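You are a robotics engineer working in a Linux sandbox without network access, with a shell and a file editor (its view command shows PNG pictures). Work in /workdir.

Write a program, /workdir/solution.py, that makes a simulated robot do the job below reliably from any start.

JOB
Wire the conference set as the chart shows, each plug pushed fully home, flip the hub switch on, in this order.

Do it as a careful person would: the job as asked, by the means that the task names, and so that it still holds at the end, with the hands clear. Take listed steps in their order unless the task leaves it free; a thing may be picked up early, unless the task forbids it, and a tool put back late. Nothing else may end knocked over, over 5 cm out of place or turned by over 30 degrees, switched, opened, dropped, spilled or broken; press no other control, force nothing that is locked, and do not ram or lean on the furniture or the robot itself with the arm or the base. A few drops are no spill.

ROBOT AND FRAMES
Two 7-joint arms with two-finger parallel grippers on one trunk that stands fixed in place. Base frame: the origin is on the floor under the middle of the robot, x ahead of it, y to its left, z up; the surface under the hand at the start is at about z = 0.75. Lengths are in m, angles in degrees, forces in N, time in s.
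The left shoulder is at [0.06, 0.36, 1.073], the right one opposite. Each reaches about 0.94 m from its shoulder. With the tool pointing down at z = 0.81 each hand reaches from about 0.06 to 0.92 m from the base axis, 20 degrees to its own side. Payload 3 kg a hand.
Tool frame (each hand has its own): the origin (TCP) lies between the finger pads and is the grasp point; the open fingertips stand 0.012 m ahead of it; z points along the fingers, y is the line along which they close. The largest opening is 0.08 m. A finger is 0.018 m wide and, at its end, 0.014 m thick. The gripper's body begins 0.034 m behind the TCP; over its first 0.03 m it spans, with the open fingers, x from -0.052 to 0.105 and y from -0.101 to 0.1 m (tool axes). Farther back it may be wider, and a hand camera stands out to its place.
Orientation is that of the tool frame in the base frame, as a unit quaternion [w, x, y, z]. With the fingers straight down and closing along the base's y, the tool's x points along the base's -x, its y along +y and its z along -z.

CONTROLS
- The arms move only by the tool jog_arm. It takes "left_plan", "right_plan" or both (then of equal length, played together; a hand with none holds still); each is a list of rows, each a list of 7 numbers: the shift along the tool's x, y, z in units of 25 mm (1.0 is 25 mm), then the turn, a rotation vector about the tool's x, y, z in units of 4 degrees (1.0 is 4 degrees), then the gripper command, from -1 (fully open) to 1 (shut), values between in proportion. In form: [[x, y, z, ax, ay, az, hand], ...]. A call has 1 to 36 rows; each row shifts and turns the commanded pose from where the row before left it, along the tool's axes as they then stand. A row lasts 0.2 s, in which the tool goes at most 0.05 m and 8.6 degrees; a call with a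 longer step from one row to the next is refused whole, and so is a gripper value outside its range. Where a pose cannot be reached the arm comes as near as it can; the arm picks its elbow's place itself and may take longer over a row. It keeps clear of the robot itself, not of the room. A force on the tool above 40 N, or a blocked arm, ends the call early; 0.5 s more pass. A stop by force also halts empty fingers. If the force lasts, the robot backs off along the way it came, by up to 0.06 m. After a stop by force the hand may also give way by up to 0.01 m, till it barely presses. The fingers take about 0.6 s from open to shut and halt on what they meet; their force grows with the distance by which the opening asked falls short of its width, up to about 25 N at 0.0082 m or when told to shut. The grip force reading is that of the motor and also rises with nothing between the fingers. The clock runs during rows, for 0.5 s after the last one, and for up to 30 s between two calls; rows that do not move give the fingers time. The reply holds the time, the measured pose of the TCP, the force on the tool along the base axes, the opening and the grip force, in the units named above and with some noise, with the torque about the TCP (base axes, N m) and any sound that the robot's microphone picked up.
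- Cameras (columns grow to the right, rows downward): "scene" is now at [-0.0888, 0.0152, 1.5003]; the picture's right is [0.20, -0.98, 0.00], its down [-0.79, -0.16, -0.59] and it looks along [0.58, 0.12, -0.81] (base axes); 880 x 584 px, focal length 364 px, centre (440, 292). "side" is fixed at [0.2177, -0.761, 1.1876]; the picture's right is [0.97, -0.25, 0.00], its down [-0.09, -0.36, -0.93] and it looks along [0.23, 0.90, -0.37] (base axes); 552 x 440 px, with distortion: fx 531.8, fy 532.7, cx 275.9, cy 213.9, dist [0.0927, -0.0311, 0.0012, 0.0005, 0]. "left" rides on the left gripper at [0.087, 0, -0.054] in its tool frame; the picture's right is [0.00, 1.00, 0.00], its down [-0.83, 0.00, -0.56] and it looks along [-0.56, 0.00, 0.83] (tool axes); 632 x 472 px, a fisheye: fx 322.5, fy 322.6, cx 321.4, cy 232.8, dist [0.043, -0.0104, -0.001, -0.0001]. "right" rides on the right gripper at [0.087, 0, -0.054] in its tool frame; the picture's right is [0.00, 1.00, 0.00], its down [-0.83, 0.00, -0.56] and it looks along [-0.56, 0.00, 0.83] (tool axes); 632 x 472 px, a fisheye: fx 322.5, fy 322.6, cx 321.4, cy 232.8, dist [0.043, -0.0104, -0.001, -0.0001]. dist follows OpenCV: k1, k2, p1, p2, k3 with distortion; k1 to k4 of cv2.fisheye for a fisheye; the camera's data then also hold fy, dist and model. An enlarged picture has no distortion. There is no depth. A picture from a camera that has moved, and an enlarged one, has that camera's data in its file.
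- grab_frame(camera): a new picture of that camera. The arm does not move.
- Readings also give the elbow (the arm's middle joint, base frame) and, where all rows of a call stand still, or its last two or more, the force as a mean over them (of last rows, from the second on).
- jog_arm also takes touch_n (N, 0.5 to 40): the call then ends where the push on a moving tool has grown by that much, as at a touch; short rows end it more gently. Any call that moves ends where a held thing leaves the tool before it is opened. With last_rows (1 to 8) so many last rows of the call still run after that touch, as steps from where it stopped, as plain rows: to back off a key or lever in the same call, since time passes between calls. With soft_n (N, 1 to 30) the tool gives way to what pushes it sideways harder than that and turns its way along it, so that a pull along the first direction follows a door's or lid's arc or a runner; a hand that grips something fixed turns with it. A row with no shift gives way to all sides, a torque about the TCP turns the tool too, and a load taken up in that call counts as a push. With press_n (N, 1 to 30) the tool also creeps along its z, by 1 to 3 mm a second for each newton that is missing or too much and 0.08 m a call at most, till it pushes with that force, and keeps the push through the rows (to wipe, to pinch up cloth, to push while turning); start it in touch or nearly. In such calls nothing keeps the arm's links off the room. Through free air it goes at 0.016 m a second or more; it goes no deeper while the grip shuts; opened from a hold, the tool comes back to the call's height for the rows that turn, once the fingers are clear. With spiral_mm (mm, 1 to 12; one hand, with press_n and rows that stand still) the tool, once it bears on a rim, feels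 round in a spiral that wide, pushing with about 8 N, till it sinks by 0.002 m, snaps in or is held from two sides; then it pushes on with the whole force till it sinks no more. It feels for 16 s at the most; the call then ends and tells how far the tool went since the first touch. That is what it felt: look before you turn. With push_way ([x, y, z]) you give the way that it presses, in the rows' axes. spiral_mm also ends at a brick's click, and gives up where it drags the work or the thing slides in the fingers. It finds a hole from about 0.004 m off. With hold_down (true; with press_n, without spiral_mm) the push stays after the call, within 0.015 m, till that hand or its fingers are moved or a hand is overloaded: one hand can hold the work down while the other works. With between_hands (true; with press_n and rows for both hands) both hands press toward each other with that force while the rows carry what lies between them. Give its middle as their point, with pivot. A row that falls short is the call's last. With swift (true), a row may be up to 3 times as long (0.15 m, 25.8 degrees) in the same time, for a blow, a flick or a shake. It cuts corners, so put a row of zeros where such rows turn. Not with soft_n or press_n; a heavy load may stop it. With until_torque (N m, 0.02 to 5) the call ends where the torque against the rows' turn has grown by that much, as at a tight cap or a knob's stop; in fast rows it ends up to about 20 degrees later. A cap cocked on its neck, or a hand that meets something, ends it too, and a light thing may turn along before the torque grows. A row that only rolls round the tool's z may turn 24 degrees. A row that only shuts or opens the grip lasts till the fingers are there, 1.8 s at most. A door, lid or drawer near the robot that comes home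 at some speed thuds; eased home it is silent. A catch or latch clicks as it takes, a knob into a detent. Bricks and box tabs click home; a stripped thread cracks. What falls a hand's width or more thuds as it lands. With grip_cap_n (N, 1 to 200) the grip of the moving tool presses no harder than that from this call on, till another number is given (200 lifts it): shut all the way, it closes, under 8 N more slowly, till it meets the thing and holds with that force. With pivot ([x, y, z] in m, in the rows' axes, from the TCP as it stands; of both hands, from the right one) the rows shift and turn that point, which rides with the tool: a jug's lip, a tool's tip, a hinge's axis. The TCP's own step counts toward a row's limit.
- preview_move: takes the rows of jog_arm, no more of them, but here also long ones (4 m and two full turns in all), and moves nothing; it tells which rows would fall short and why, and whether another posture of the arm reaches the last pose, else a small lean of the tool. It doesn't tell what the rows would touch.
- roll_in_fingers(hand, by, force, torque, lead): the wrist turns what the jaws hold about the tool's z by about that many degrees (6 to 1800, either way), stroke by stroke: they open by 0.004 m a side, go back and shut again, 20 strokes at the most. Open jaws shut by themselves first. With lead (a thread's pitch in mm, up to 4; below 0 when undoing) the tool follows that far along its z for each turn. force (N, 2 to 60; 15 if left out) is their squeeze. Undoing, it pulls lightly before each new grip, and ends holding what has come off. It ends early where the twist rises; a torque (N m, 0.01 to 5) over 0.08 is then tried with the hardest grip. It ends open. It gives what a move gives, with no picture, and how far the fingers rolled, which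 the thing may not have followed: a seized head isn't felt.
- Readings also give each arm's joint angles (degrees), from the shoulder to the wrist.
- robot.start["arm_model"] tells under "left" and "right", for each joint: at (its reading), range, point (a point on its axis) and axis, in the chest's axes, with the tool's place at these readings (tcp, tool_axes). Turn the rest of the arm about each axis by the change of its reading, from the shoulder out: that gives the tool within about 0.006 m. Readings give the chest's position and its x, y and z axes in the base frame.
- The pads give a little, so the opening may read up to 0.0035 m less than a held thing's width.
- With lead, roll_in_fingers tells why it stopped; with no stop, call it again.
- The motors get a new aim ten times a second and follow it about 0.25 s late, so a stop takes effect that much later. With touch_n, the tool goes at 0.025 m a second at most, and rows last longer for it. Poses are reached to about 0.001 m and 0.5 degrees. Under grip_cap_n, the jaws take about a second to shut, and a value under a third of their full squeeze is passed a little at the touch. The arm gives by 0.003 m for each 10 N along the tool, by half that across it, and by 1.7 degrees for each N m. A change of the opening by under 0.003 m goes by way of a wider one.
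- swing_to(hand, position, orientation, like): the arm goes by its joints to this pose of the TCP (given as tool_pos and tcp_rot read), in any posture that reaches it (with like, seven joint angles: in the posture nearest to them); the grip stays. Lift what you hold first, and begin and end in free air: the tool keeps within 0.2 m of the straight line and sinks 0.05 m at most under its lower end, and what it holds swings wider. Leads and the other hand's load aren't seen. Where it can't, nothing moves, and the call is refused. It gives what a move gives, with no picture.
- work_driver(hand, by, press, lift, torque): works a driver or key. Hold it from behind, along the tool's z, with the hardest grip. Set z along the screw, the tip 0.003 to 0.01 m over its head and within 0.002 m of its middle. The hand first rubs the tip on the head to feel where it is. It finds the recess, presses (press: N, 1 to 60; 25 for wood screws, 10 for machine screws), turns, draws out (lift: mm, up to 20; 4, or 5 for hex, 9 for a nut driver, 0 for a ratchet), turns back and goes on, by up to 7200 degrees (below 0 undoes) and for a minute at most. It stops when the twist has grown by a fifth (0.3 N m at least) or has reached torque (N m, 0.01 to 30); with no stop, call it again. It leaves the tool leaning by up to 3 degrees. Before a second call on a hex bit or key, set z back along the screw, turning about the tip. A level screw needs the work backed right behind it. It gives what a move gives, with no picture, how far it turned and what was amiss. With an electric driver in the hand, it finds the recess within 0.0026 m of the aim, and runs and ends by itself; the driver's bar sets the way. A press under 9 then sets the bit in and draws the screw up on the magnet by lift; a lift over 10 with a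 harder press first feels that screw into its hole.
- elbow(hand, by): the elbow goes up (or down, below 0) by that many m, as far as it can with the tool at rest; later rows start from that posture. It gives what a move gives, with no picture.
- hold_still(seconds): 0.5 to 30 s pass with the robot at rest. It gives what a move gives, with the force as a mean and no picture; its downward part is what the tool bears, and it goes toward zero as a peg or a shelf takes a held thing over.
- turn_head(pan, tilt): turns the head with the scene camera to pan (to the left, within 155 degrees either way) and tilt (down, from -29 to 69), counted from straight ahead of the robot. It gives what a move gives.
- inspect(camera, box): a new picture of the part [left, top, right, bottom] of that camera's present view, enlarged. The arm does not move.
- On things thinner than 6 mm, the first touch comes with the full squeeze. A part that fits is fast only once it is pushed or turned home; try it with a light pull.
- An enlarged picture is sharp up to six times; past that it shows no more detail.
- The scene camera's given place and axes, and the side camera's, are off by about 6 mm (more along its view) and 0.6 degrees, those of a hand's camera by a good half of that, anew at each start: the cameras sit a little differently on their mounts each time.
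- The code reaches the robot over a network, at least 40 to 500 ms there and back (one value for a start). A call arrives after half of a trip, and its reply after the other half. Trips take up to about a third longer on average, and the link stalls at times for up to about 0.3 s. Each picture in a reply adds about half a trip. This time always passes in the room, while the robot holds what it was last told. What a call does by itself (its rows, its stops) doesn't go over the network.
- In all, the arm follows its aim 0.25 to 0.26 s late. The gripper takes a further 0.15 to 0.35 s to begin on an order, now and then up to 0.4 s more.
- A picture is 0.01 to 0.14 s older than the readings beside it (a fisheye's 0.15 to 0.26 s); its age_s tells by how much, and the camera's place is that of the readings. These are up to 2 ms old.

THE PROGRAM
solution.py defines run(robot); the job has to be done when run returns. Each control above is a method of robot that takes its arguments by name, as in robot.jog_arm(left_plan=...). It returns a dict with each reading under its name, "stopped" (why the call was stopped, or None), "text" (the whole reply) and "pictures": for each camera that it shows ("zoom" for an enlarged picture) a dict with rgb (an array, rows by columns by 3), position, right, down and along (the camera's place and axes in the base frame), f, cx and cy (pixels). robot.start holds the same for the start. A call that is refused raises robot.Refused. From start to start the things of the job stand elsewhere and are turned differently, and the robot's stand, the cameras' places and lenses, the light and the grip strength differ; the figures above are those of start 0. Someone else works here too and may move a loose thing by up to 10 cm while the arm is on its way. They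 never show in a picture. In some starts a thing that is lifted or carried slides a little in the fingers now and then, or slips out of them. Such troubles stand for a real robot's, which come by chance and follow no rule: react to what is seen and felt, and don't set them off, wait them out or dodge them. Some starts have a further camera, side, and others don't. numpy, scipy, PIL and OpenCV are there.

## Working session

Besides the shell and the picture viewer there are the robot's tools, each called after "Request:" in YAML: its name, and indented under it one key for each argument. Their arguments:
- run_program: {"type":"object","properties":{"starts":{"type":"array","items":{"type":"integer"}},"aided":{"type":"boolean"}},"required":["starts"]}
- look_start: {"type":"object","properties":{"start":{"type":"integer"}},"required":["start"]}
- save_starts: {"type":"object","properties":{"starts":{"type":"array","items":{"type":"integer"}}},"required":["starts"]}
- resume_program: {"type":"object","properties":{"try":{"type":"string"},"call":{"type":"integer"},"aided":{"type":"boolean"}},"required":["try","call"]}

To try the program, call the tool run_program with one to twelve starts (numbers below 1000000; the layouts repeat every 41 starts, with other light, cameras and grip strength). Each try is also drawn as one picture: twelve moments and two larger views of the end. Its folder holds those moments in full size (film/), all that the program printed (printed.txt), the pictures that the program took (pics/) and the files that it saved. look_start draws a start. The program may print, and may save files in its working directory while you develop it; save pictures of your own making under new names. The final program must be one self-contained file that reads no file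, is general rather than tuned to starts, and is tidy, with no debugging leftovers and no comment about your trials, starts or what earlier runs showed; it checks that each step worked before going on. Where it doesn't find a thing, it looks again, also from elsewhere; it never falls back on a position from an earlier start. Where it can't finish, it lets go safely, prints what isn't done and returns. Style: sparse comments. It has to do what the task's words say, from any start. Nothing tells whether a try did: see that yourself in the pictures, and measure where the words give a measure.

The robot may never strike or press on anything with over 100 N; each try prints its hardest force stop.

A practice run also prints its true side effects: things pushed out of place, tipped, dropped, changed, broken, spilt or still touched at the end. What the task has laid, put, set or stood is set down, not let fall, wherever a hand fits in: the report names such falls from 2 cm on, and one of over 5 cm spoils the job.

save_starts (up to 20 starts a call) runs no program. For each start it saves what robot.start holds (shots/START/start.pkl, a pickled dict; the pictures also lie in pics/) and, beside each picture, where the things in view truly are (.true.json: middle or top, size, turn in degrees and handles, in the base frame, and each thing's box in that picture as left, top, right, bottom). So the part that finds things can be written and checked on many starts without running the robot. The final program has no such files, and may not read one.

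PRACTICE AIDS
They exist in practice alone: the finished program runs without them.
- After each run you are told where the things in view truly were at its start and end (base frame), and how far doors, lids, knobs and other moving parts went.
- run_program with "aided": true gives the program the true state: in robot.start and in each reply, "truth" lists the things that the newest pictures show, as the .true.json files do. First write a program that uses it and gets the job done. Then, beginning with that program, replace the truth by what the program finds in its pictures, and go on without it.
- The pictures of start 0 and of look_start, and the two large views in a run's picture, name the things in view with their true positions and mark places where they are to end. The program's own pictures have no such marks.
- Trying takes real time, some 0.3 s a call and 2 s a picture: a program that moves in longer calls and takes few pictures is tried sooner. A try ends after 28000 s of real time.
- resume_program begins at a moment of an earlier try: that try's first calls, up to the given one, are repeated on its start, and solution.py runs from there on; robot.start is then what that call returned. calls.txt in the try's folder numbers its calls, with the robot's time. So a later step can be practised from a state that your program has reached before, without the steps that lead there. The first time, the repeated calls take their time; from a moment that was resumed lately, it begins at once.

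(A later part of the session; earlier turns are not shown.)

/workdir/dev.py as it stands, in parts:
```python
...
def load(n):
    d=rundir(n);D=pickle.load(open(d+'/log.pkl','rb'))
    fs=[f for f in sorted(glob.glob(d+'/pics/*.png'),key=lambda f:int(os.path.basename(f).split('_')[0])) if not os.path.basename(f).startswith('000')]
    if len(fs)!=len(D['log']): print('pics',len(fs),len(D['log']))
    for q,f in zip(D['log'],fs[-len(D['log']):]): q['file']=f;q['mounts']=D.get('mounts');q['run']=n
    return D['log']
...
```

```bash
cd /workdir && grep -ho "passed its limit at [0-9]* N" runs/*/trace.txt runs/*/printed.txt | sort | uniq -c; python - <<'E'
import pickle,glob
for r,n in (('040_start135',116),('040_start137',176)):
    d=pickle.load(open(glob.glob('runs/%s*/log.pkl'%r)[0],'rb'))
    for m in d['moves']:
        if m[0]==n: print(m[3]['text'][-700:]); print([[round(v,3) for v in row] for row in list(m[2].values())[0]][:14])
E
```

```text
    119 passed its limit at 40 N
      2 passed its limit at 42 N
      8 passed its limit at 43 N
      4 passed its limit at 44 N
      4 passed its limit at 46 N
      2 passed its limit at 48 N
      2 passed its limit at 62 N
 1.3476]
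right_tool_pos: [0.4502, -0.3361, 1.22]
right_tcp_rot: [0.0, 0.001, 1.0, 0.0]
right_wrist_force: [-0.4, -0.3, -0.9]
right_torque: [-0.05, 0.02, -0.02]
right_opening: 0.0189
right_gripper_force: 0.0
right_joint angles: [0.6, -30.3, 2.3, 126.7, 1.1, 83.6, 2.6]
right_elbow: [-0.0279, -0.3582, 1.3886]
left joints allow a turn about the tool's z of: [260.0, -180.0]
chest position: [0.0001, 0.0002, 1.073]
chest axes: [[1.0, 0.0, 0.0], [0.0, 1.0, 0.0], [0.0, 0.0, 1.0]]
head pan, tilt: [2.9, 52.1]
stops so far: 1, the hardest at 40 N
stopped in row 2 (left hand): the force on the tool passed its limit at 40 N (the readings are from after the stop); the commanded pose is now the measured one
[[-0.194, -0.0, 0.041, 0.0, 0.0, 0.0, 1.0], [-0.194, -0.0, 0.041, 0.0, 0.0, 0.0, 1.0], [-0.194, -0.0, 0.041, 0.0, 0.0, 0.0, 1.0], [-0.194, -0.0, 0.041, 0.0, 0.0, 0.0, 1.0], [-0.194, -0.0, 0.041, 0.0, 0.0, 0.0, 1.0], [-0.194, -0.0, 0.041, 0.0, 0.0, 0.0, 1.0], [-0.194, -0.0, 0.041, 0.0, 0.0, 0.0, 1.0], [-0.194, -0.0, 0.041, 0.0, 0.0, 0.0, 1.0], [-0.194, -0.0, 0.041, 0.0, 0.0, 0.0, 1.0], [-0.194, -0.0, 0.041, 0.0, 0.0, 0.0, 1.0], [-0.194, -0.0, 0.041, 0.0, 0.0, 0.0, 1.0], [-0.194, -0.0, 0.041, 0.0, 0.0, 0.0, 1.0], [-0.194, -0.0, 0.041, 0.0, 0.0, 0.0, 1.0], [-0.194, -0.0, 0.041, 0.0, 0.0, 0.0, 1.0]]
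ght_tool_pos: [0.4498, -0.3333, 1.2199]
right_tcp_rot: [0.001, 0.0, 1.0, -0.001]
right_wrist_force: [-0.4, -0.2, -0.5]
right_torque: [0.01, 0.02, 0.01]
right_opening: 0.0237
right_gripper_force: 0.1
right_joint angles: [1.2, -30.3, 2.1, 126.7, 1.0, 83.6, 2.9]
right_elbow: [-0.0275, -0.3616, 1.3872]
left joints allow a turn about the tool's z of: [230.0, -190.0]
chest position: [0.0001, 0.0001, 1.073]
chest axes: [[1.0, 0.0, -0.0001], [0.0, 1.0, 0.0], [0.0001, 0.0, 1.0]]
head pan, tilt: [3.0, 52.1]
stops so far: 1, the hardest at 40 N
stopped in row 11 (left hand): the force on the tool passed its limit at 40 N (the readings are from after the stop); the commanded pose is now the measured one
[[0.0, 0.0, 0.096, 0.0, 0.0, 0.0, 0.65], [0.0, 0.0, 0.096, 0.0, 0.0, 0.0, 0.65], [0.0, 0.0, 0.096, 0.0, 0.0, 0.0, 0.65], [0.0, 0.0, 0.096, 0.0, 0.0, 0.0, 0.65], [0.0, 0.0, 0.096, 0.0, 0.0, 0.0, 0.65], [0.0, 0.0, 0.04, 0.0, 0.0, 0.0, 0.65], [0.0, 0.0, 0.04, 0.0, 0.0, 0.0, 0.65], [0.0, 0.0, 0.032, 0.0, 0.0, 0.0, 0.65], [0.0, 0.0, 0.032, 0.0, 0.0, 0.0, 0.65], [0.0, 0.0, 0.032, 0.0, 0.0, 0.0, 0.65], [0.0, 0.0, 0.032, 0.0, 0.0, 0.0, 0.65], [0.0, 0.0, 0.032, 0.0, 0.0, 0.0, 0.65], [0.0, 0.0, 0.032, 0.0, 0.0, 0.0, 0.65], [0.0, 0.0, 0.032, 0.0, 0.0, 0.0, 0.65]]
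```

```bash
cd /workdir && cat src/20_mount.py src/30_socket.py src/35_block.py src/40_plug.py src/45_joints.py
```

```text
MOUNT_PLACE = np.array([0.0866, 0.0, -0.0537])
MOUNT_AXES = np.array([[0.0, -0.827, -0.5622], [1.0, 0.0, 0.0], [0.0, -0.5622, 0.827]])
# Edges of a black finger pad, in mm in the tool frame, y from its gripping face.
PAD_EDGES = np.array([
    [(7, 1.0, 10.6), (7, 8.5, 10.8)],
    [(8.8, 9.12, 7.0), (8.8, 9.06, -4.8)],
    [(7.5, 7.9, -5.7), (-7.8, 7.95, -5.6)],
    [(-8.8, 7.0, -5.6), (-8.8, 0.9, -5.4)],
]) * MM


def fit_mount(picture, opening):
    """Place and axes of a hand camera in its tool frame, from where it sees the finger pads."""
    view = View(picture)
    grey = np.log(view.rgb.mean(2) + 12)
    steps = np.linspace(0, 1, 10)[:, None, None]
    points = (PAD_EDGES[:, 0] + steps * (PAD_EDGES[:, 1] - PAD_EDGES[:, 0])).reshape(-1, 3) + [0, opening / 2, 0]
    along = np.tile(PAD_EDGES[:, 1] - PAD_EDGES[:, 0], (len(steps), 1)) * 0.01
    points, along = np.vstack([points, points * [1, -1, 1]]), np.vstack([along, along * [-1, 1, -1]])

    def mount(x):
        return MOUNT_PLACE + MOUNT_AXES @ x[:3] * 3 * MM, MOUNT_AXES @ Rotation.from_rotvec(x[3:] * 0.004).as_matrix()

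    def seen(x, where):
        place, axes = mount(x)
        return view.to_pixels((where - place) @ axes)

    normals = pixel_normals(seen(np.zeros(6), points), seen(np.zeros(6), points + along))
    span = np.arange(-10, 10.1, 0.6) * MM
    shifts = np.stack(np.meshgrid(span, span, np.arange(-18, 18.1, 1.5) * MM), -1).reshape(-1, 3)
    pixels = seen(np.zeros(6), points - (shifts @ MOUNT_AXES.T)[:, None])
    gap = 0.006 * view.focal[0]
    smooth = cv2.GaussianBlur(grey, (0, 0), gap / 2)
    contrast = view.at_pixels(pixels + gap * normals, smooth) - view.at_pixels(pixels - gap * normals, smooth)
    x = np.r_[shifts[np.tanh(2 * contrast).mean(1).argmax()] / (3 * MM), 0, 0, 0]
    for reach in (8, 4, 3):
        pixels = seen(x, points)
        found = pixels + strongest(*slopes(view, view.rgb.mean(2), pixels, normals, reach))[0][:, None] * normals
        fit = least_squares(lambda v: np.r_[((seen(v, points) - found) * normals).sum(1), 1.5 * v], x, loss="soft_l1")
        x = fit.x
    return mount(x) if np.mean(np.abs(fit.fun[:-6]) < 1.2) > 0.8 else None


PAINTS = {"black": (30, 30, 28), "white": (122, 122, 116), "red": (125, 25, 22), "blue": (25, 52, 125), "green": (25, 88, 38)}


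def box_distance(a, b, half_a, half_b, radius):
    da, db = np.abs(a) - half_a + radius, np.abs(b) - half_b + radius
    return np.hypot(np.maximum(da, 0), np.maximum(db, 0)) + np.minimum(np.maximum(da, db), 0) - radius


def face_parts(colour, a, b, soft):
    """Shares of plate, rim and hole at a (sideways) and b (upward), in mm from a socket's middle."""
    size = KINDS[colour].hole
    hole = np.hypot(a, b) - size[0] if len(size) == 1 else box_distance(a, b, *size, 0)
    plate = box_distance(a, b + 1, 13.5, 11.5, 4 if colour == "green" else 2)
    return [0.5 - 0.5 * np.tanh(d / soft) for d in (plate, hole - 0.65, hole)]


def face_template(colour, cell):
    a, b = np.meshgrid(np.arange(-18, 18.01, cell), np.arange(15, -15.01, -cell))
    image = np.full(a.shape + (3,), 100.0)
    for share, rgb in zip(face_parts(colour, a, b, cell), (PAINTS[colour], (95, 95, 95), (25, 24, 22))):
        image += share[..., None] * (np.array(rgb) - image)
    return tones(image)


def scan_sockets(view, colour, point, yaws, half_width, half_height, cell=0.75):
    """Likely sockets of this colour around a point at socket height, best first."""
    template = face_template(colour, cell)
    a, b = np.meshgrid(np.arange(-half_width / MM - 18, half_width / MM + 18, cell),
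                       np.arange(half_height / MM + 15, -half_height / MM - 15, -cell))
    rows, columns = (n // 2 for n in template.shape[:2])
    energy = ((template - template.mean((0, 1))) ** 2).sum()
    found = []
    for yaw in yaws:
        grid = point + (a[..., None] * heading(yaw + 90) + b[..., None] * UP) * MM
        image = tones(view.sample(grid, cell * MM))
        gain = cv2.matchTemplate(image, template, cv2.TM_CCOEFF) / energy
        score = cv2.matchTemplate(image, template, cv2.TM_CCOEFF_NORMED) * np.clip(gain / 0.4, 0, 1)
        for i, j in zip(*np.nonzero((score > 0.45) & (score == ndimage.maximum_filter(score, 15)))):
            if view.shows(grid[i + rows, j + columns]):
                found.append(Sighting(view.slide_to(grid[i + rows, j + columns], point[2]), yaw, float(score[i, j])))
    return distinct(found, 20 * MM)


def distinct(things, gap):
    kept = []
    for thing in sorted(things, key=lambda t: -t.score):
        if all(np.linalg.norm(thing.point[:2] - other.point[:2]) > gap for other in kept):
            kept.append(thing)
    return kept


def fit_socket(view, colour, guess):
    """Refines a socket's place and heading; the score is the share of the picture that the model explains."""
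    a, b = np.meshgrid(np.arange(-17, 17.01, 0.4), np.arange(-15.5, 14, 0.4))
    soft = max(0.35, 1.5 * np.linalg.norm(guess.point - view.position) / view.focal[0] / MM)
    point, yaw = guess.point, guess.yaw
    for blur in (1.2, 0.3):
        grid = point + (a[..., None] * heading(yaw + 90) + b[..., None] * UP) * MM
        seen = ndimage.minimum_filter(view.shows(grid), 1 + 2 * int(blur / 0.3))
        if seen.mean() < 0.3:
            return guess._replace(score=0.0)
        colours = cv2.GaussianBlur(view.sample(grid, 0.4 * MM), (0, 0), blur / 0.4)[seen].astype(float)
        rays, level = grid[seen] - view.position, np.stack([np.ones_like(a), a, b], -1)[seen]

        def explain(x):
            middle, way = point + [x[0] * MM, x[1] * MM, 0], heading(yaw + x[2])
            hits = (view.position - middle + rays * ((middle - view.position) @ way / (rays @ way))[:, None]) / MM
            parts = face_parts(colour, hits @ np.cross(UP, way), hits[:, 2], np.hypot(soft, 1.2 * blur))
            basis = np.column_stack([level, *parts, parts[0] * level[:, 1], parts[0] * level[:, 2]])
            paints = np.linalg.solve(basis.T @ basis + 1e-3 * np.eye(8), basis.T @ colours)
            return (colours - basis @ paints).ravel(), paints[0], paints[0] + paints[3]

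        fit = least_squares(lambda x: explain(x)[0], np.zeros(3), method="lm", x_scale=[1, 1, 3], max_nfev=40, ftol=1e-4)
        _, face, plate = explain(fit.x)
        point, yaw = point + [fit.x[0] * MM, fit.x[1] * MM, 0], yaw + fit.x[2]
    plain = colours - level @ np.linalg.lstsq(level, colours, rcond=None)[0]
    score = 1 - (fit.fun ** 2).sum() / ((plain ** 2).sum() + 1e-6)
    return Sighting(point, yaw, score * (paint_name(100 * np.maximum(plate, 0) / np.maximum(face, 1)) == colour))


def paint_name(rgb):
    return min(PAINTS, key=lambda name: np.linalg.norm((tones(rgb) - tones(np.array(PAINTS[name]))) * [0.5, 1, 1]))


def find_socket(view, colour, guess, reach):
    for rough in scan_sockets(view, colour, guess.point, guess.yaw + np.array([-12, 0, 12]), reach, reach)[:2]:
        socket = fit_socket(view, colour, rough)
        if rough.score > 0.6 and socket.score > 0.8:
            return socket
    return None


BLOCK_SIZE = np.array([88, 76, 56]) * MM


def level_grid(middle, yaw, half_length, half_width, cell):
    """Points of a level patch; rows run along the heading, columns to its left."""
    a, b = np.meshgrid(*(np.arange(-int(h / cell), int(h / cell) + 1) * cell for h in (half_length, half_width)),
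                       indexing="ij")
    return middle + a[..., None] * heading(yaw) + b[..., None] * heading(yaw + 90)


def block_template(cell):
    """The power block's top: a light label with a title, the voltage and small print."""
    a, b, _ = np.moveaxis(level_grid(np.zeros(3), 0, 0.040, 0.034, cell), -1, 0) / MM
    patches = [(0, 0, 30, 27.5, 0.35), (20.5, 0, 2.2, 22, -0.35), (5.5, 12, 4, 11, -0.3), (-15.5, 1.5, 8.5, 21.5, -0.1)]
    return sum(tone * (0.5 - 0.5 * np.tanh(box_distance(a - at_a, b - at_b, half_a, half_b, 0) * MM / cell))
               for at_a, at_b, half_a, half_b, tone in patches).astype(np.float32)


def edges(grey, blur):
    return np.tanh(np.stack([ndimage.gaussian_filter(grey, blur, order=o, mode="nearest") for o in ((1, 0), (0, 1))],
                            -1) * blur * 10)


def find_block(view, middle, reach, yaws):
    """Middle of the power block's top, its heading and how well it matches."""
    best = Sighting(middle, 0.0, -1.0)
    for cell in (2 * MM, 0.5 * MM):
        template, best = edges(block_template(cell), 2 * MM / cell), best._replace(score=-1.0)
        rows, columns = (n // 2 for n in template.shape[:2])
        for yaw in yaws:
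            grid = level_grid(middle, yaw, reach + 0.04, reach + 0.034, cell)
            image = edges(tones(view.sample(grid, 3 * MM))[..., 0], 2 * MM / cell)
            gain = cv2.matchTemplate(image, template, cv2.TM_CCOEFF) / (template.var() * template.size)
            score = cv2.matchTemplate(image, template, cv2.TM_CCOEFF_NORMED) * np.clip(gain / 0.4, 0, 1)
            i, j = np.unravel_index(score.argmax(), score.shape)
            if score[i, j] > best.score:
                best = Sighting(grid[i + rows, j + columns], yaw, float(score[i, j]))
        middle, reach, yaws = best.point, 5 * MM, best.yaw + np.arange(-5, 5.1, 0.5)
    return best


def disc(width, cell):
    return cv2.getStructuringElement(cv2.MORPH_ELLIPSE, (int(width / cell) | 1,) * 2)


def ramp(value, low, high):
    return np.clip((value - low) / (high - low), 0, 1).astype(np.float32)


def lead_shares(view, grid, cell):
    """How much each point of a level grid looks like a part of each lead."""
    rgb = view.sample(grid, cell)
    shown = view.shows(grid)
    light, red, blue = np.moveaxis(tones(rgb * 100 / np.median(rgb[shown if shown.any() else ~shown] + 1, axis=0)), -1, 0)
    grey = ramp(np.hypot(red, blue), 0.45, 0.25) * shown
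    pale = (light + 1.5 * blue * grey).astype(np.float32)
    thin, wide = disc(7 * MM, cell), disc(30 * MM, cell)
    floor = cv2.morphologyEx(cv2.morphologyEx(pale, cv2.MORPH_CLOSE, thin), cv2.MORPH_OPEN, wide)
    usual = cv2.medianBlur(np.clip((pale - 4) * 80, 0, 255).astype(np.uint8), int(0.06 / cell) | 1) / 80 + 4
    floor = np.maximum(floor, usual - 0.05)
    ceiling = cv2.morphologyEx(cv2.morphologyEx(light, cv2.MORPH_OPEN, thin), cv2.MORPH_CLOSE, wide)
    fringe = cv2.dilate(ramp(blue, 0.35, 0.6), disc(6 * MM, cell))
    return {"black": ramp(ceiling - light, 0.4, 0.8) * grey, "white": ramp(pale - floor, 0.12, 0.4) * grey * (1 - fringe),
            "red": ramp(red, 0.3, 0.8) * shown, "blue": ramp(blue, 0.35, 0.8) * shown,
            "green": ramp(-red - np.maximum(blue, 0), 0.25, 0.6) * shown}


@cache
def plug_parts(colour):
    """Corners of a plug's body, its boot and the start of its cable; x is ahead, from the body's middle."""
    half = np.array([HALF_BODY / MM, KINDS[colour].width / 2, KINDS[colour].height / 2]) - 3
    ball = np.delete(box_corners(*[(-1, 0, 1)] * 3), 13, axis=0)
    body = [corner * half + 2.9 * way / np.linalg.norm(way)
            for corner in box_corners(*[(-1, 1)] * 3) for way in ball if min(corner * way) >= 0]
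    rings = [[(x, r * np.cos(t), r * np.sin(t)) for t in np.arange(8) * np.pi / 4]
             for x, r in ((-14, 4.15), (-23, 2.75), (-23, 1.9), (-33, 1.9))]
    return [np.array(body) * MM, np.vstack(rings[:2]) * MM, np.vstack(rings[2:]) * MM]


def raised_by(tilt):
    """How far a tilt lifts the middle of a plug that lies on the table."""
    return (HALF_BODY - 3 * MM) * abs(np.sin(np.radians(tilt))) * UP


def silhouette(view, parts, point, yaw, cell, tilt=0):
    """What a plug covers, in this view, of the level grid around the middle that it has when it lies level."""
    half = int(PLUG_RADIUS / cell)
    image = np.zeros((6 * half + 3,) * 2, np.float32)
    for part in parts:
        corners = point + raised_by(tilt) + part @ frame(yaw, tilt).T
        cells = (view.slide_to(corners, point[2]) - point)[:, 1::-1] / cell + half
        cv2.fillConvexPoly(image, cv2.convexHull(np.round(48 * cells + 16).astype(np.int32)), 1, shift=4)
    return cv2.resize(image, (2 * half + 1,) * 2, interpolation=cv2.INTER_AREA)


def plug_template(view, colour, point, yaw, cell):
    """Weights that reward a plug's outline, as this view sees it, and nothing like it close around."""
    inside = silhouette(view, plug_parts(colour), point, yaw, cell)
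    around = cv2.dilate(inside, disc(7 * MM, cell)) - inside
    return inside / inside.sum() - around / around.sum()


def match_plugs(view, colour, grid, cell, share):
    """Plugs of this colour on a level grid, best first."""
    body = cv2.GaussianBlur(share, (0, 0), 5 * MM / cell)
    peaks = np.argwhere((body > 0.35) & (body == ndimage.maximum_filter(body, int(0.016 / cell))))
    play = int(0.012 / cell)
    margin = int(PLUG_RADIUS / cell) + play
    padded = np.pad(share, margin)
    found = []
    for i, j in sorted(peaks, key=lambda p: -body[tuple(p)])[:12]:
        patch = padded[i:i + 2 * margin + 1, j:j + 2 * margin + 1]

        def match(yaw):
            score = cv2.matchTemplate(patch, plug_template(view, colour, grid[i, j], yaw, cell), cv2.TM_CCORR)
            shift = np.array(np.unravel_index(score.argmax(), score.shape)) - play
            return Sighting(grid[i, j] + np.r_[shift, 0] * cell, wrap(yaw), float(score.max()))

        rough = max(map(match, range(-180, 180, 12)), key=lambda s: s.score)
        found.append(max(map(match, range(rough.yaw - 8, rough.yaw + 9)), key=lambda s: s.score))
    return distinct(found, 18 * MM)


def likeness(rgb, colour):
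    """Rises where a picture passes from its surroundings onto a plug of this colour."""
    light, red, blue = np.moveaxis(tones(rgb), -1, 0)
    return {"black": 0.75 * (blue - red) - 0.15 * light, "white": 2 * light, "red": red, "blue": blue, "green": -red}[colour]


def match_outline(view, colour, guess, reach, cell, turns, tilts=(0,), rear=-np.inf, front=np.inf):
    """The plug near a guess whose outline fits best; only the part from `rear` to `front` counts."""
    near = level_grid(np.zeros(3), 0, PLUG_RADIUS, PLUG_RADIUS, cell)
    grid = level_grid(guess.point, 0, reach + PLUG_RADIUS, reach + PLUG_RADIUS, cell)
    image = edges(likeness(view.sample(grid, cell), colour), 1.0) * view.shows(grid)[..., None]
    found = []
    for yaw, tilt in product(guess.yaw + np.array(turns), tilts):
        template = edges(0.1 * silhouette(view, plug_parts(colour)[:2], guess.point, yaw, cell, tilt), 1.0)
        template[(near @ heading(yaw) < rear) | (near @ heading(yaw) > front)] = 0
        score = cv2.matchTemplate(image, template, cv2.TM_CCORR) / np.abs(template).sum()
        i, j = np.unravel_index(score.argmax(), score.shape)
        found.append(Sighting(grid[i + len(near) // 2, j + len(near) // 2], wrap(yaw), score[i, j], tilt))
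    return max(found, key=lambda plug: plug.score)


def fit_plug(view, colour, guess):
    """Refines a loose plug's place, heading and tilt by its outline and scores it by its colour."""
    plug = match_outline(view, colour, guess, 12 * MM, 0.7 * MM, range(-16, 17, 4))
    level, tilted = (match_outline(view, colour, plug, 7 * MM, 0.3 * MM, range(-2, 3), tilts)
                     for tilts in ([0], np.r_[-20:-5:2, 6:21:2]))
    # The shaded back of a white plug can't be told from the table.
    plug = match_outline(view, colour, plug, 7 * MM, 0.3 * MM, np.arange(-3, 3.1, 0.5),
                         [tilted.tilt if tilted.score > level.score + 0.04 else 0], -9 * MM if colour == "white" else -np.inf)
    share = lead_shares(view, level_grid(plug.point, 0, PLUG_RADIUS, PLUG_RADIUS, MM), MM)[colour]
    return plug._replace(score=float((share * plug_template(view, colour, plug.point, plug.yaw, MM)).sum()))


def fit_seated_plug(view, colour, socket):
    """Middle of the front of a seated plug, seen from above."""
    plug = socket._replace(point=socket.point - HALF_BODY * heading(socket.yaw))
    plug = match_outline(view, colour, plug, 0.035, 0.7 * MM, range(-24, 25, 4))
    # The plug's front runs into its mirror image on the glossy plate.
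    plug = match_outline(view, colour, plug, 4 * MM, 0.25 * MM, np.arange(-3, 3.1, 0.5), front=10 * MM)
    return plug._replace(point=plug.point + HALF_BODY * heading(plug.yaw))


def fit_front(view, near):
    """The nearest point of a device's front, from the dark line where that meets the table."""
    grid = level_grid(near.point - SOCKET_HEIGHT * UP, near.yaw, 8 * MM, 26 * MM, 0.2 * MM)[:, ::2]
    ahead, left = np.linspace(-8, 8, len(grid)), np.linspace(-26, 26, grid.shape[1])
    grey = tones(view.sample(grid, 0.2 * MM))[..., 0].T
    places, depths = strongest(ndimage.gaussian_filter(grey, 2, order=(0, 2), mode="nearest"), ahead)
    tilts, levels = (values.reshape(-1, 1) for values in np.meshgrid(np.arange(-0.12, 0.12, 0.004), ahead))
    lines = (np.abs(places - levels - tilts * left) < 0.25) & (depths > 0.005)
    line = lines[lines.sum(1).argmax()]
    if line.mean() < 0.25:
        return None
    tilt, level = np.polyfit(left[line], places[line], 1)
    return Sighting(near.point + level * MM * heading(near.yaw), near.yaw - np.degrees(tilt), line.mean())




EASY = 0.25


class Linkage:
    """An arm's joints, to foresee how it will move between poses."""

    def __init__(self, model, chest):
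        self.chest = np.array(chest)
        self.at, self.range, self.points, self.axes, self.tcp, self.tool = (
            np.array(model[key], float) for key in ("at", "range", "point", "axis", "tcp", "tool_axes"))

    def pose(self, joints):
        """The tool's place and axes, its Jacobian and a point of each joint."""
        turn, shift, points, axes = np.eye(3), self.chest, [], []
        turns = Rotation.from_rotvec(self.axes * np.radians(joints - self.at)[:, None]).as_matrix()
        for point, axis, own in zip(self.points, self.axes, turns):
            points.append(turn @ point + shift)
            axes.append(turn @ axis)
            turn, shift = turn @ own, shift + turn @ (point - own @ point)
        place = turn @ self.tcp + shift
        return place, turn @ self.tool.T, np.hstack([np.cross(axes, place - points), axes]).T, np.array(points)

    def solve(self, joints, place, axes, rounds):
        for _ in range(rounds):
            now, now_axes, jacobian, _ = self.pose(joints)
            error = np.r_[place - now, Rotation.from_matrix(axes @ now_axes.T).as_rotvec()]
            step = np.degrees(jacobian.T @ np.linalg.solve(jacobian @ jacobian.T + 1e-4 * np.eye(6), error))
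            joints = joints + step / max(1, np.abs(step).max() / 15)
        return joints

    def ease(self, joints, path, wall):
        """The least margin, along a path, to singular postures, joint limits and the side wall; 1 is ample."""
        least = 1.0
        for place, axes in between(path, 0.03):
            joints = self.solve(joints, place, axes, 2)
            now, _, jacobian, points = self.pose(joints)
            least = min(least, np.linalg.svd(jacobian, compute_uv=False)[-1] / 0.1,
                        (joints - self.range[:, 0]).min() / 12, (self.range[:, 1] - joints).min() / 12,
                        (wall - points[3:5, 1] - [0.12, 0.1]).min() / 0.04, 1 - np.linalg.norm(now - place) / 0.01)
            if least < 0:
                break
        return least

    def easiest_posture(self, path, wall):
        """Strain and joint angles of the best posture in which to begin a path."""
        place, axes = path[0]
        outward, yaw = np.sign(self.points[0, 1]) * np.array([bearing(place - self.points[0]), bearing(-axes[:, 0])])
        options = []
        for swivel, twist in product((0, -30, 30, -60, 60), (0, -100, 100)):
            seed = np.array([swivel - outward, 20 + abs(swivel) / 3, -swivel, 130, twist, abs(twist) / 3, 0])
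            seed[6] = wrap(yaw - outward - twist + 45) - 45
            joints = self.solve(seed, place, axes, 20)
            ease = self.ease(joints, path, wall)
            strain = 5 * max(0.7 - ease, 0) + np.abs(joints[[2, 4]]).sum() / 120
            options.append((strain if ease > EASY else np.inf, joints))
        return min(options, key=lambda option: option[0])


def between(path, step):
    """Poses along a path, no more than a step or 7.5 degrees apart; the first is left out."""
    for (start, start_axes), (end, end_axes) in zip(path, path[1:]):
        turn = Rotation.from_matrix(start_axes.T @ end_axes).as_rotvec()
        count = int(max(1, np.ceil(np.linalg.norm(end - start) / step), np.ceil(np.linalg.norm(turn) / 0.13)))
        for share in np.arange(1, count + 1) / count:
            yield start + share * (end - start), start_axes @ Rotation.from_rotvec(share * turn).as_matrix()
```

```bash
cd /workdir && cat src/60_bench.py src/65_trace.py src/75_switch.py
```

```text
# Boxes in mm (ahead, left, up) from the table under a socket.
BASE = ((0, 88), (-38, 38), (0, 56))
MICROPHONE = [BASE, ((50, 80), (-6, 6), (56, 140)), ((28, 62), (-12, 12), (140, 197))]
DEVICE_SHAPES = {"black": [BASE], "white": [BASE, ((19, 70), (-37, 37), (66, 122)), ((11, 19), (-14, 14), (80, 108))],
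                 "red": MICROPHONE, "blue": MICROPHONE, "green": [((0, 88), (-70, 70), (0, 150))]}
HUB_SHAPE = [((0, 88), (-103, 103), (0, 56)), ((30, 44), (-72, -48), (56, 72))]
SEATED_PLUG = ((-48, 0), (-9, 9), (25, 39))
SIDE_WALL = 0.517
FRONT_EDGE = 0.252
BENCH_CELL = 1.5 * MM
TRACE_STEP = 5 * MM
ENDS = ("device", "hub")


class Bench:
    """Where the sockets, the loose plugs and the cables are."""

    def __init__(self, robot):
        self.robot = robot
        self.camera_error = np.zeros(6)
        self.whole = self.view = self.grid = self.hub = None
        self.devices, self.loose, self.shares, self.cables, self.lines = {}, {}, {}, {}, {}
        self.empty, self.plugged = {}, set()

    @property
    def middle(self):
        return self.hub.point[1] if self.hub else 0.0

    @property
    def wall(self):
        return self.middle + SIDE_WALL

    @property
    def rear(self):
        """How far ahead the front of a device is when it stands at the rail."""
        return max(socket.point[0] for socket in (self.hub, *self.devices.values()))

    def on_table(self, points):
        return (points[..., 0] > FRONT_EDGE) & (np.abs(points[..., 1] - self.middle) < SIDE_WALL - 0.01)

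    def socket(self, colour, end):
        if end == "device":
            return self.devices.get(colour)
        return self.hub._replace(point=self.hub.point + KINDS[colour].slot * HUB_PITCH * heading(self.hub.yaw + 90))

    def set_socket(self, colour, end, socket):
        if end == "device":
            self.devices[colour] = socket
        else:
            self.hub = socket._replace(point=socket.point - KINDS[colour].slot * HUB_PITCH * heading(socket.yaw + 90))

    def open_ends(self, colour):
        return [end for end in ENDS if (colour, end) not in self.plugged]

    def solids(self, plugs=True):
        """Origin, axes and limits of each box that stands in the hand's way."""
        shapes = [(self.hub, HUB_SHAPE)] + [(socket, DEVICE_SHAPES[colour]) for colour, socket in self.devices.items()]
        shapes += [(self.socket(*port), [SEATED_PLUG]) for port in self.plugged if plugs]
        return [(at_height(socket.point, TABLE), frame(socket.yaw), np.array(box) * MM)
                for socket, boxes in shapes for box in boxes]

    def head_view(self, picture, error):
        view = View(picture)
        view.position = view.position + 8 * MM * error[:3]
        view.axes = Rotation.from_rotvec(0.01 * error[3:]).as_matrix() @ view.axes
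        return view

    def look(self):
        if self.whole is None:
            self.robot.turn_head(pan=3, tilt=52)
            self.whole = View(self.robot.grab_frame(camera="scene")["pictures"]["scene"])
        corners = box_corners((0.29, 0.68), (self.middle - 0.48, self.middle + 0.48), [TABLE])
        self.read(self.head_view(zoom(self.robot, "scene", self.whole, self.whole.project(corners)), self.camera_error))

    def read(self, view):
        self.read_sockets(view)
        if self.hub:
            self.view = view
            self.grid, self.shares, self.loose = self.read_leads(view)
            self.cables = {colour: long_parts(share) for colour, share in self.shares.items()}
            for colour, plugs in self.loose.items():
                if sum(plug.score > 0.62 for plug in plugs) > len(self.open_ends(colour)):
                    self.plugged.discard(max(((colour, end) for end in ENDS if (colour, end) in self.empty.keys() & self.plugged),
                                             key=self.empty.get, default=None))
                del plugs[len(self.open_ends(colour)):]
                line = self.lines[colour] = trace_lead(self, colour)
                plugs[:] = map(facing_away, plugs, (line, line[::-1]))

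    def cable_at(self, colour, points):
        """How much these points in space are in line with a part of that lead."""
        return on_grid(self.cables[colour], self.grid, self.view.slide_to(points, self.grid[0, 0, 2]))

    def unwired(self):
        return {colour for colour in KINDS if len(self.open_ends(colour)) == 2}

    def crossing(self, colour):
        """The leads that cross this one."""
        return {other for other, line in self.lines.items()
                if other != colour and (np.linalg.norm(line[:, None] - self.lines[colour], axis=2) < TRACE_STEP).any()}

    def read_sockets(self, view):
        found = {}
        for colour in KINDS:
            rough = [socket for x in (0.585, 0.5) for socket in scan_sockets(
                view, colour, np.array([x, self.middle, TABLE + SOCKET_HEIGHT]), [0], 0.56, 0.07, cell=1.0)]
            fits = [(fit_socket(view, colour, socket), socket.score) for socket in distinct(rough, 0.02)[:3] if socket.score > 0.66]
            found[colour] = [socket for socket, score in fits if socket.score > max(0.82, 1.62 - score)]
        votes = [(colour, socket, socket.point - [0, KINDS[colour].slot * HUB_PITCH, 0])
                 for colour in KINDS for socket in found[colour]]
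        rows = [{colour: socket for colour, socket, other in votes if np.linalg.norm(other - middle) < 0.025}
                for _, _, middle in votes if not self.hub or np.linalg.norm(middle - self.hub.point) < 0.105]
        row = max(rows, key=len, default={})
        if len(row) < (1 if self.hub else 3):
            row = {}
        yaw = np.median([socket.yaw for socket in row.values()] or 0)
        seen = {(colour, "hub"): socket._replace(yaw=yaw) for colour, socket in row.items()}
        for colour in KINDS if row or self.hub else ():
            if others := [socket for socket in found[colour] if socket is not row.get(colour)]:
                seen[colour, "device"] = others[0]
        self.empty = {port: socket.score for port, socket in seen.items()}
        for port, socket in seen.items():
            if port not in self.plugged:
                self.set_socket(*port, socket)

    def read_leads(self, view):
        for origin, axes, box in self.solids():
            view.hide(origin + box_corners(*(box + [-3 * MM, 3 * MM])) @ axes.T)
        grid = level_grid(np.array([0.42, self.middle, TABLE + 6 * MM]), 0, 0.19, 0.52, BENCH_CELL)
        shares = {colour: share * self.on_table(grid) for colour, share in lead_shares(view, grid, BENCH_CELL).items()}
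        return grid, shares, {colour: [plug for plug in match_plugs(view, colour, grid, BENCH_CELL, share)[:2]
                                       if plug.score > 0.45] for colour, share in shares.items()}

    def align(self, hand_views):
        """Corrects the head camera by the plugs that the hand cameras see too."""
        pairs = [(far.point, near.point) for view in hand_views for colour, plugs in self.read_leads(view)[2].items()
                 for near in plugs for far in self.loose[colour] if np.linalg.norm(near.point - far.point) < 0.035]
        if pairs:
            far, near = map(np.array, zip(*pairs))
            picture, pixels = self.view.picture, self.view.project(far)
            self.camera_error = least_squares(
                lambda x: np.r_[(self.head_view(picture, x).project(near) - pixels).ravel() / 3, x], np.zeros(6),
                loss="soft_l1").x
            self.read(self.head_view(picture, self.camera_error))


def long_parts(share):
    """A slightly widened mask of a lead, without specks."""
    labels, _ = ndimage.label(cv2.dilate(share, disc(10 * MM, BENCH_CELL)) > 0.4)
    areas = np.bincount(labels.ravel()) * BENCH_CELL ** 2
    return (labels > 0) & (areas[labels] > 0.0007)


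def on_grid(image, grid, points):
    """Values of an image over a level grid at these points."""
    cells = (points - grid[0, 0])[..., :2] / (grid[1, 0, 0] - grid[0, 0, 0])
    return ndimage.map_coordinates(image.astype(np.float32), np.moveaxis(cells, -1, 0), order=1)



def grid_graph(cost):
    """Joins each cell to its eight neighbours."""
    nodes = np.arange(cost.size).reshape(cost.shape)
    first, second = np.hstack([[a.ravel(), b.ravel()] for a, b in (
        (nodes[1:], nodes[:-1]), (nodes[:, 1:], nodes[:, :-1]),
        (nodes[1:, 1:], nodes[:-1, :-1]), (nodes[1:, :-1], nodes[:-1, 1:]))])
    lengths = np.hypot(*np.subtract(np.divmod(first, cost.shape[1]), np.divmod(second, cost.shape[1])))
    return coo_matrix((lengths * (cost.flat[first] + cost.flat[second]) / 2, (first, second)), (cost.size,) * 2).tocsr()


def shortest_way(graph, start, end):
    before, nodes = dijkstra(graph, False, end, return_predecessors=True)[1], [start]
    while nodes[-1] != end:
        nodes.append(before[nodes[-1]])
    return nodes


def way_round(cost, start, bend, end):
    """Out to the bend of a loop along one strand, and back along the other."""
    out = shortest_way(grid_graph(cost), start, bend)
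    used = np.zeros(cost.shape, bool)
    used.flat[out] = True
    return out + shortest_way(grid_graph(cost * (1 + 3 * ndimage.binary_dilation(used, iterations=2))), bend, end)


def straight_through(line):
    """Where a lead meets itself it runs straight on, so its loop may go round the other way."""
    gaps = np.linalg.norm(line[:, None] - line, axis=2) + np.tri(len(line), k=30)
    meetings = np.argwhere(gaps < gaps.min() + 4 * MM)
    i, j = meetings[len(meetings) // 2]
    before, first, last, after = (line[np.clip(k + far, 0, len(line) - 1)] - line[k] for k in (i, j) for far in (-14, 14))
    if gaps.min() < 7 * MM and (before - after) @ (first - last) > 0.01 ** 2:
        return np.vstack([line[:i], line[i:j][::-1], line[j:]])
    return line


def trace_lead(bench, colour):
    """Points along a lead, from a loose plug to its other end; none if it isn't seen."""
    points, share = bench.grid[::2, ::2], (bench.shares[colour] * bench.cables[colour])[::2, ::2]
    own = share.ravel() > 0.4
    if own.sum() < 20:
        return NO_POINTS
    unseen = ~(bench.on_table(points) & bench.view.shows(points))
    toll = np.where(unseen, 1, np.where(sum(bench.cables.values())[::2, ::2], 5, 30))
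    cost = 2 * BENCH_CELL * (1 + toll * ramp(share, 0.6, 0.1))
    graph, points = grid_graph(cost), points.reshape(-1, 3)

    def farthest(sources, limit):
        distance = dijkstra(graph, False, sources, min_only=True)
        return np.where(own & (distance < limit), distance, -1).argmax()

    known = [plug.point for plug in bench.loose[colour]]
    known += [bench.view.slide_to(bench.socket(*port).point - [0.05, 0, 0], points[0, 2])
              for port in sorted(bench.plugged) if port[0] == colour]
    ends = [(np.linalg.norm(points - point, axis=1) + ~own).argmin() for point in known]
    while len(ends) < 2:
        ends.insert(0, farthest(ends or [ndimage.uniform_filter(share, 25).argmax()], 1.7 * LEAD_LENGTH))
    nodes = shortest_way(graph, *ends)
    if len(nodes) * 2 * BENCH_CELL < LEAD_LENGTH / 2:
        nodes = way_round(cost, ends[0], farthest(ends, 0.85 * LEAD_LENGTH), ends[1])
        for plug in bench.loose[colour][:len(nodes) > 60]:
            nodes = min(nodes, nodes[::-1], key=lambda way: np.abs((points[way[:30]] - plug.point) @ heading(plug.yaw + 90)).sum())
    line = ndimage.gaussian_filter1d(straight_through(points[nodes]), 2.5, axis=0, mode="nearest")
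    run = np.r_[0, np.cumsum(np.linalg.norm(np.diff(line, axis=0), axis=1))]
    return np.column_stack([np.interp(np.arange(0, run[-1], TRACE_STEP), run, axis) for axis in line.T])


def facing_away(plug, line):
    """A plug points away from its cable."""
    backward = len(line) > 12 and (line[6:12].mean(0) - plug.point) @ heading(plug.yaw) > 0.02
    return plug._replace(yaw=wrap(plug.yaw + 180 * backward))

SWITCH_PLACE = np.array([36, -54, 32]) * MM
SWITCH_TRAVEL = 12 * MM


def find_slider(view, hub):
    """Middle of the hub's orange slider."""
    grid = level_grid(hub.point + frame(hub.yaw) @ SWITCH_PLACE, hub.yaw, 0.035, 0.04, 0.4 * MM)
    red, green, blue = np.moveaxis(view.sample(grid, 0.4 * MM), -1, 0)
    labels, count = ndimage.label((red > 1.3 * green) & (green > 1.5 * blue) & (green > 0.28 * red) & view.shows(grid))
    sizes = np.bincount(labels.ravel())[1:]
    return grid[labels == 1 + sizes.argmax()].mean(0) if count and sizes.max() > 300 else None
```

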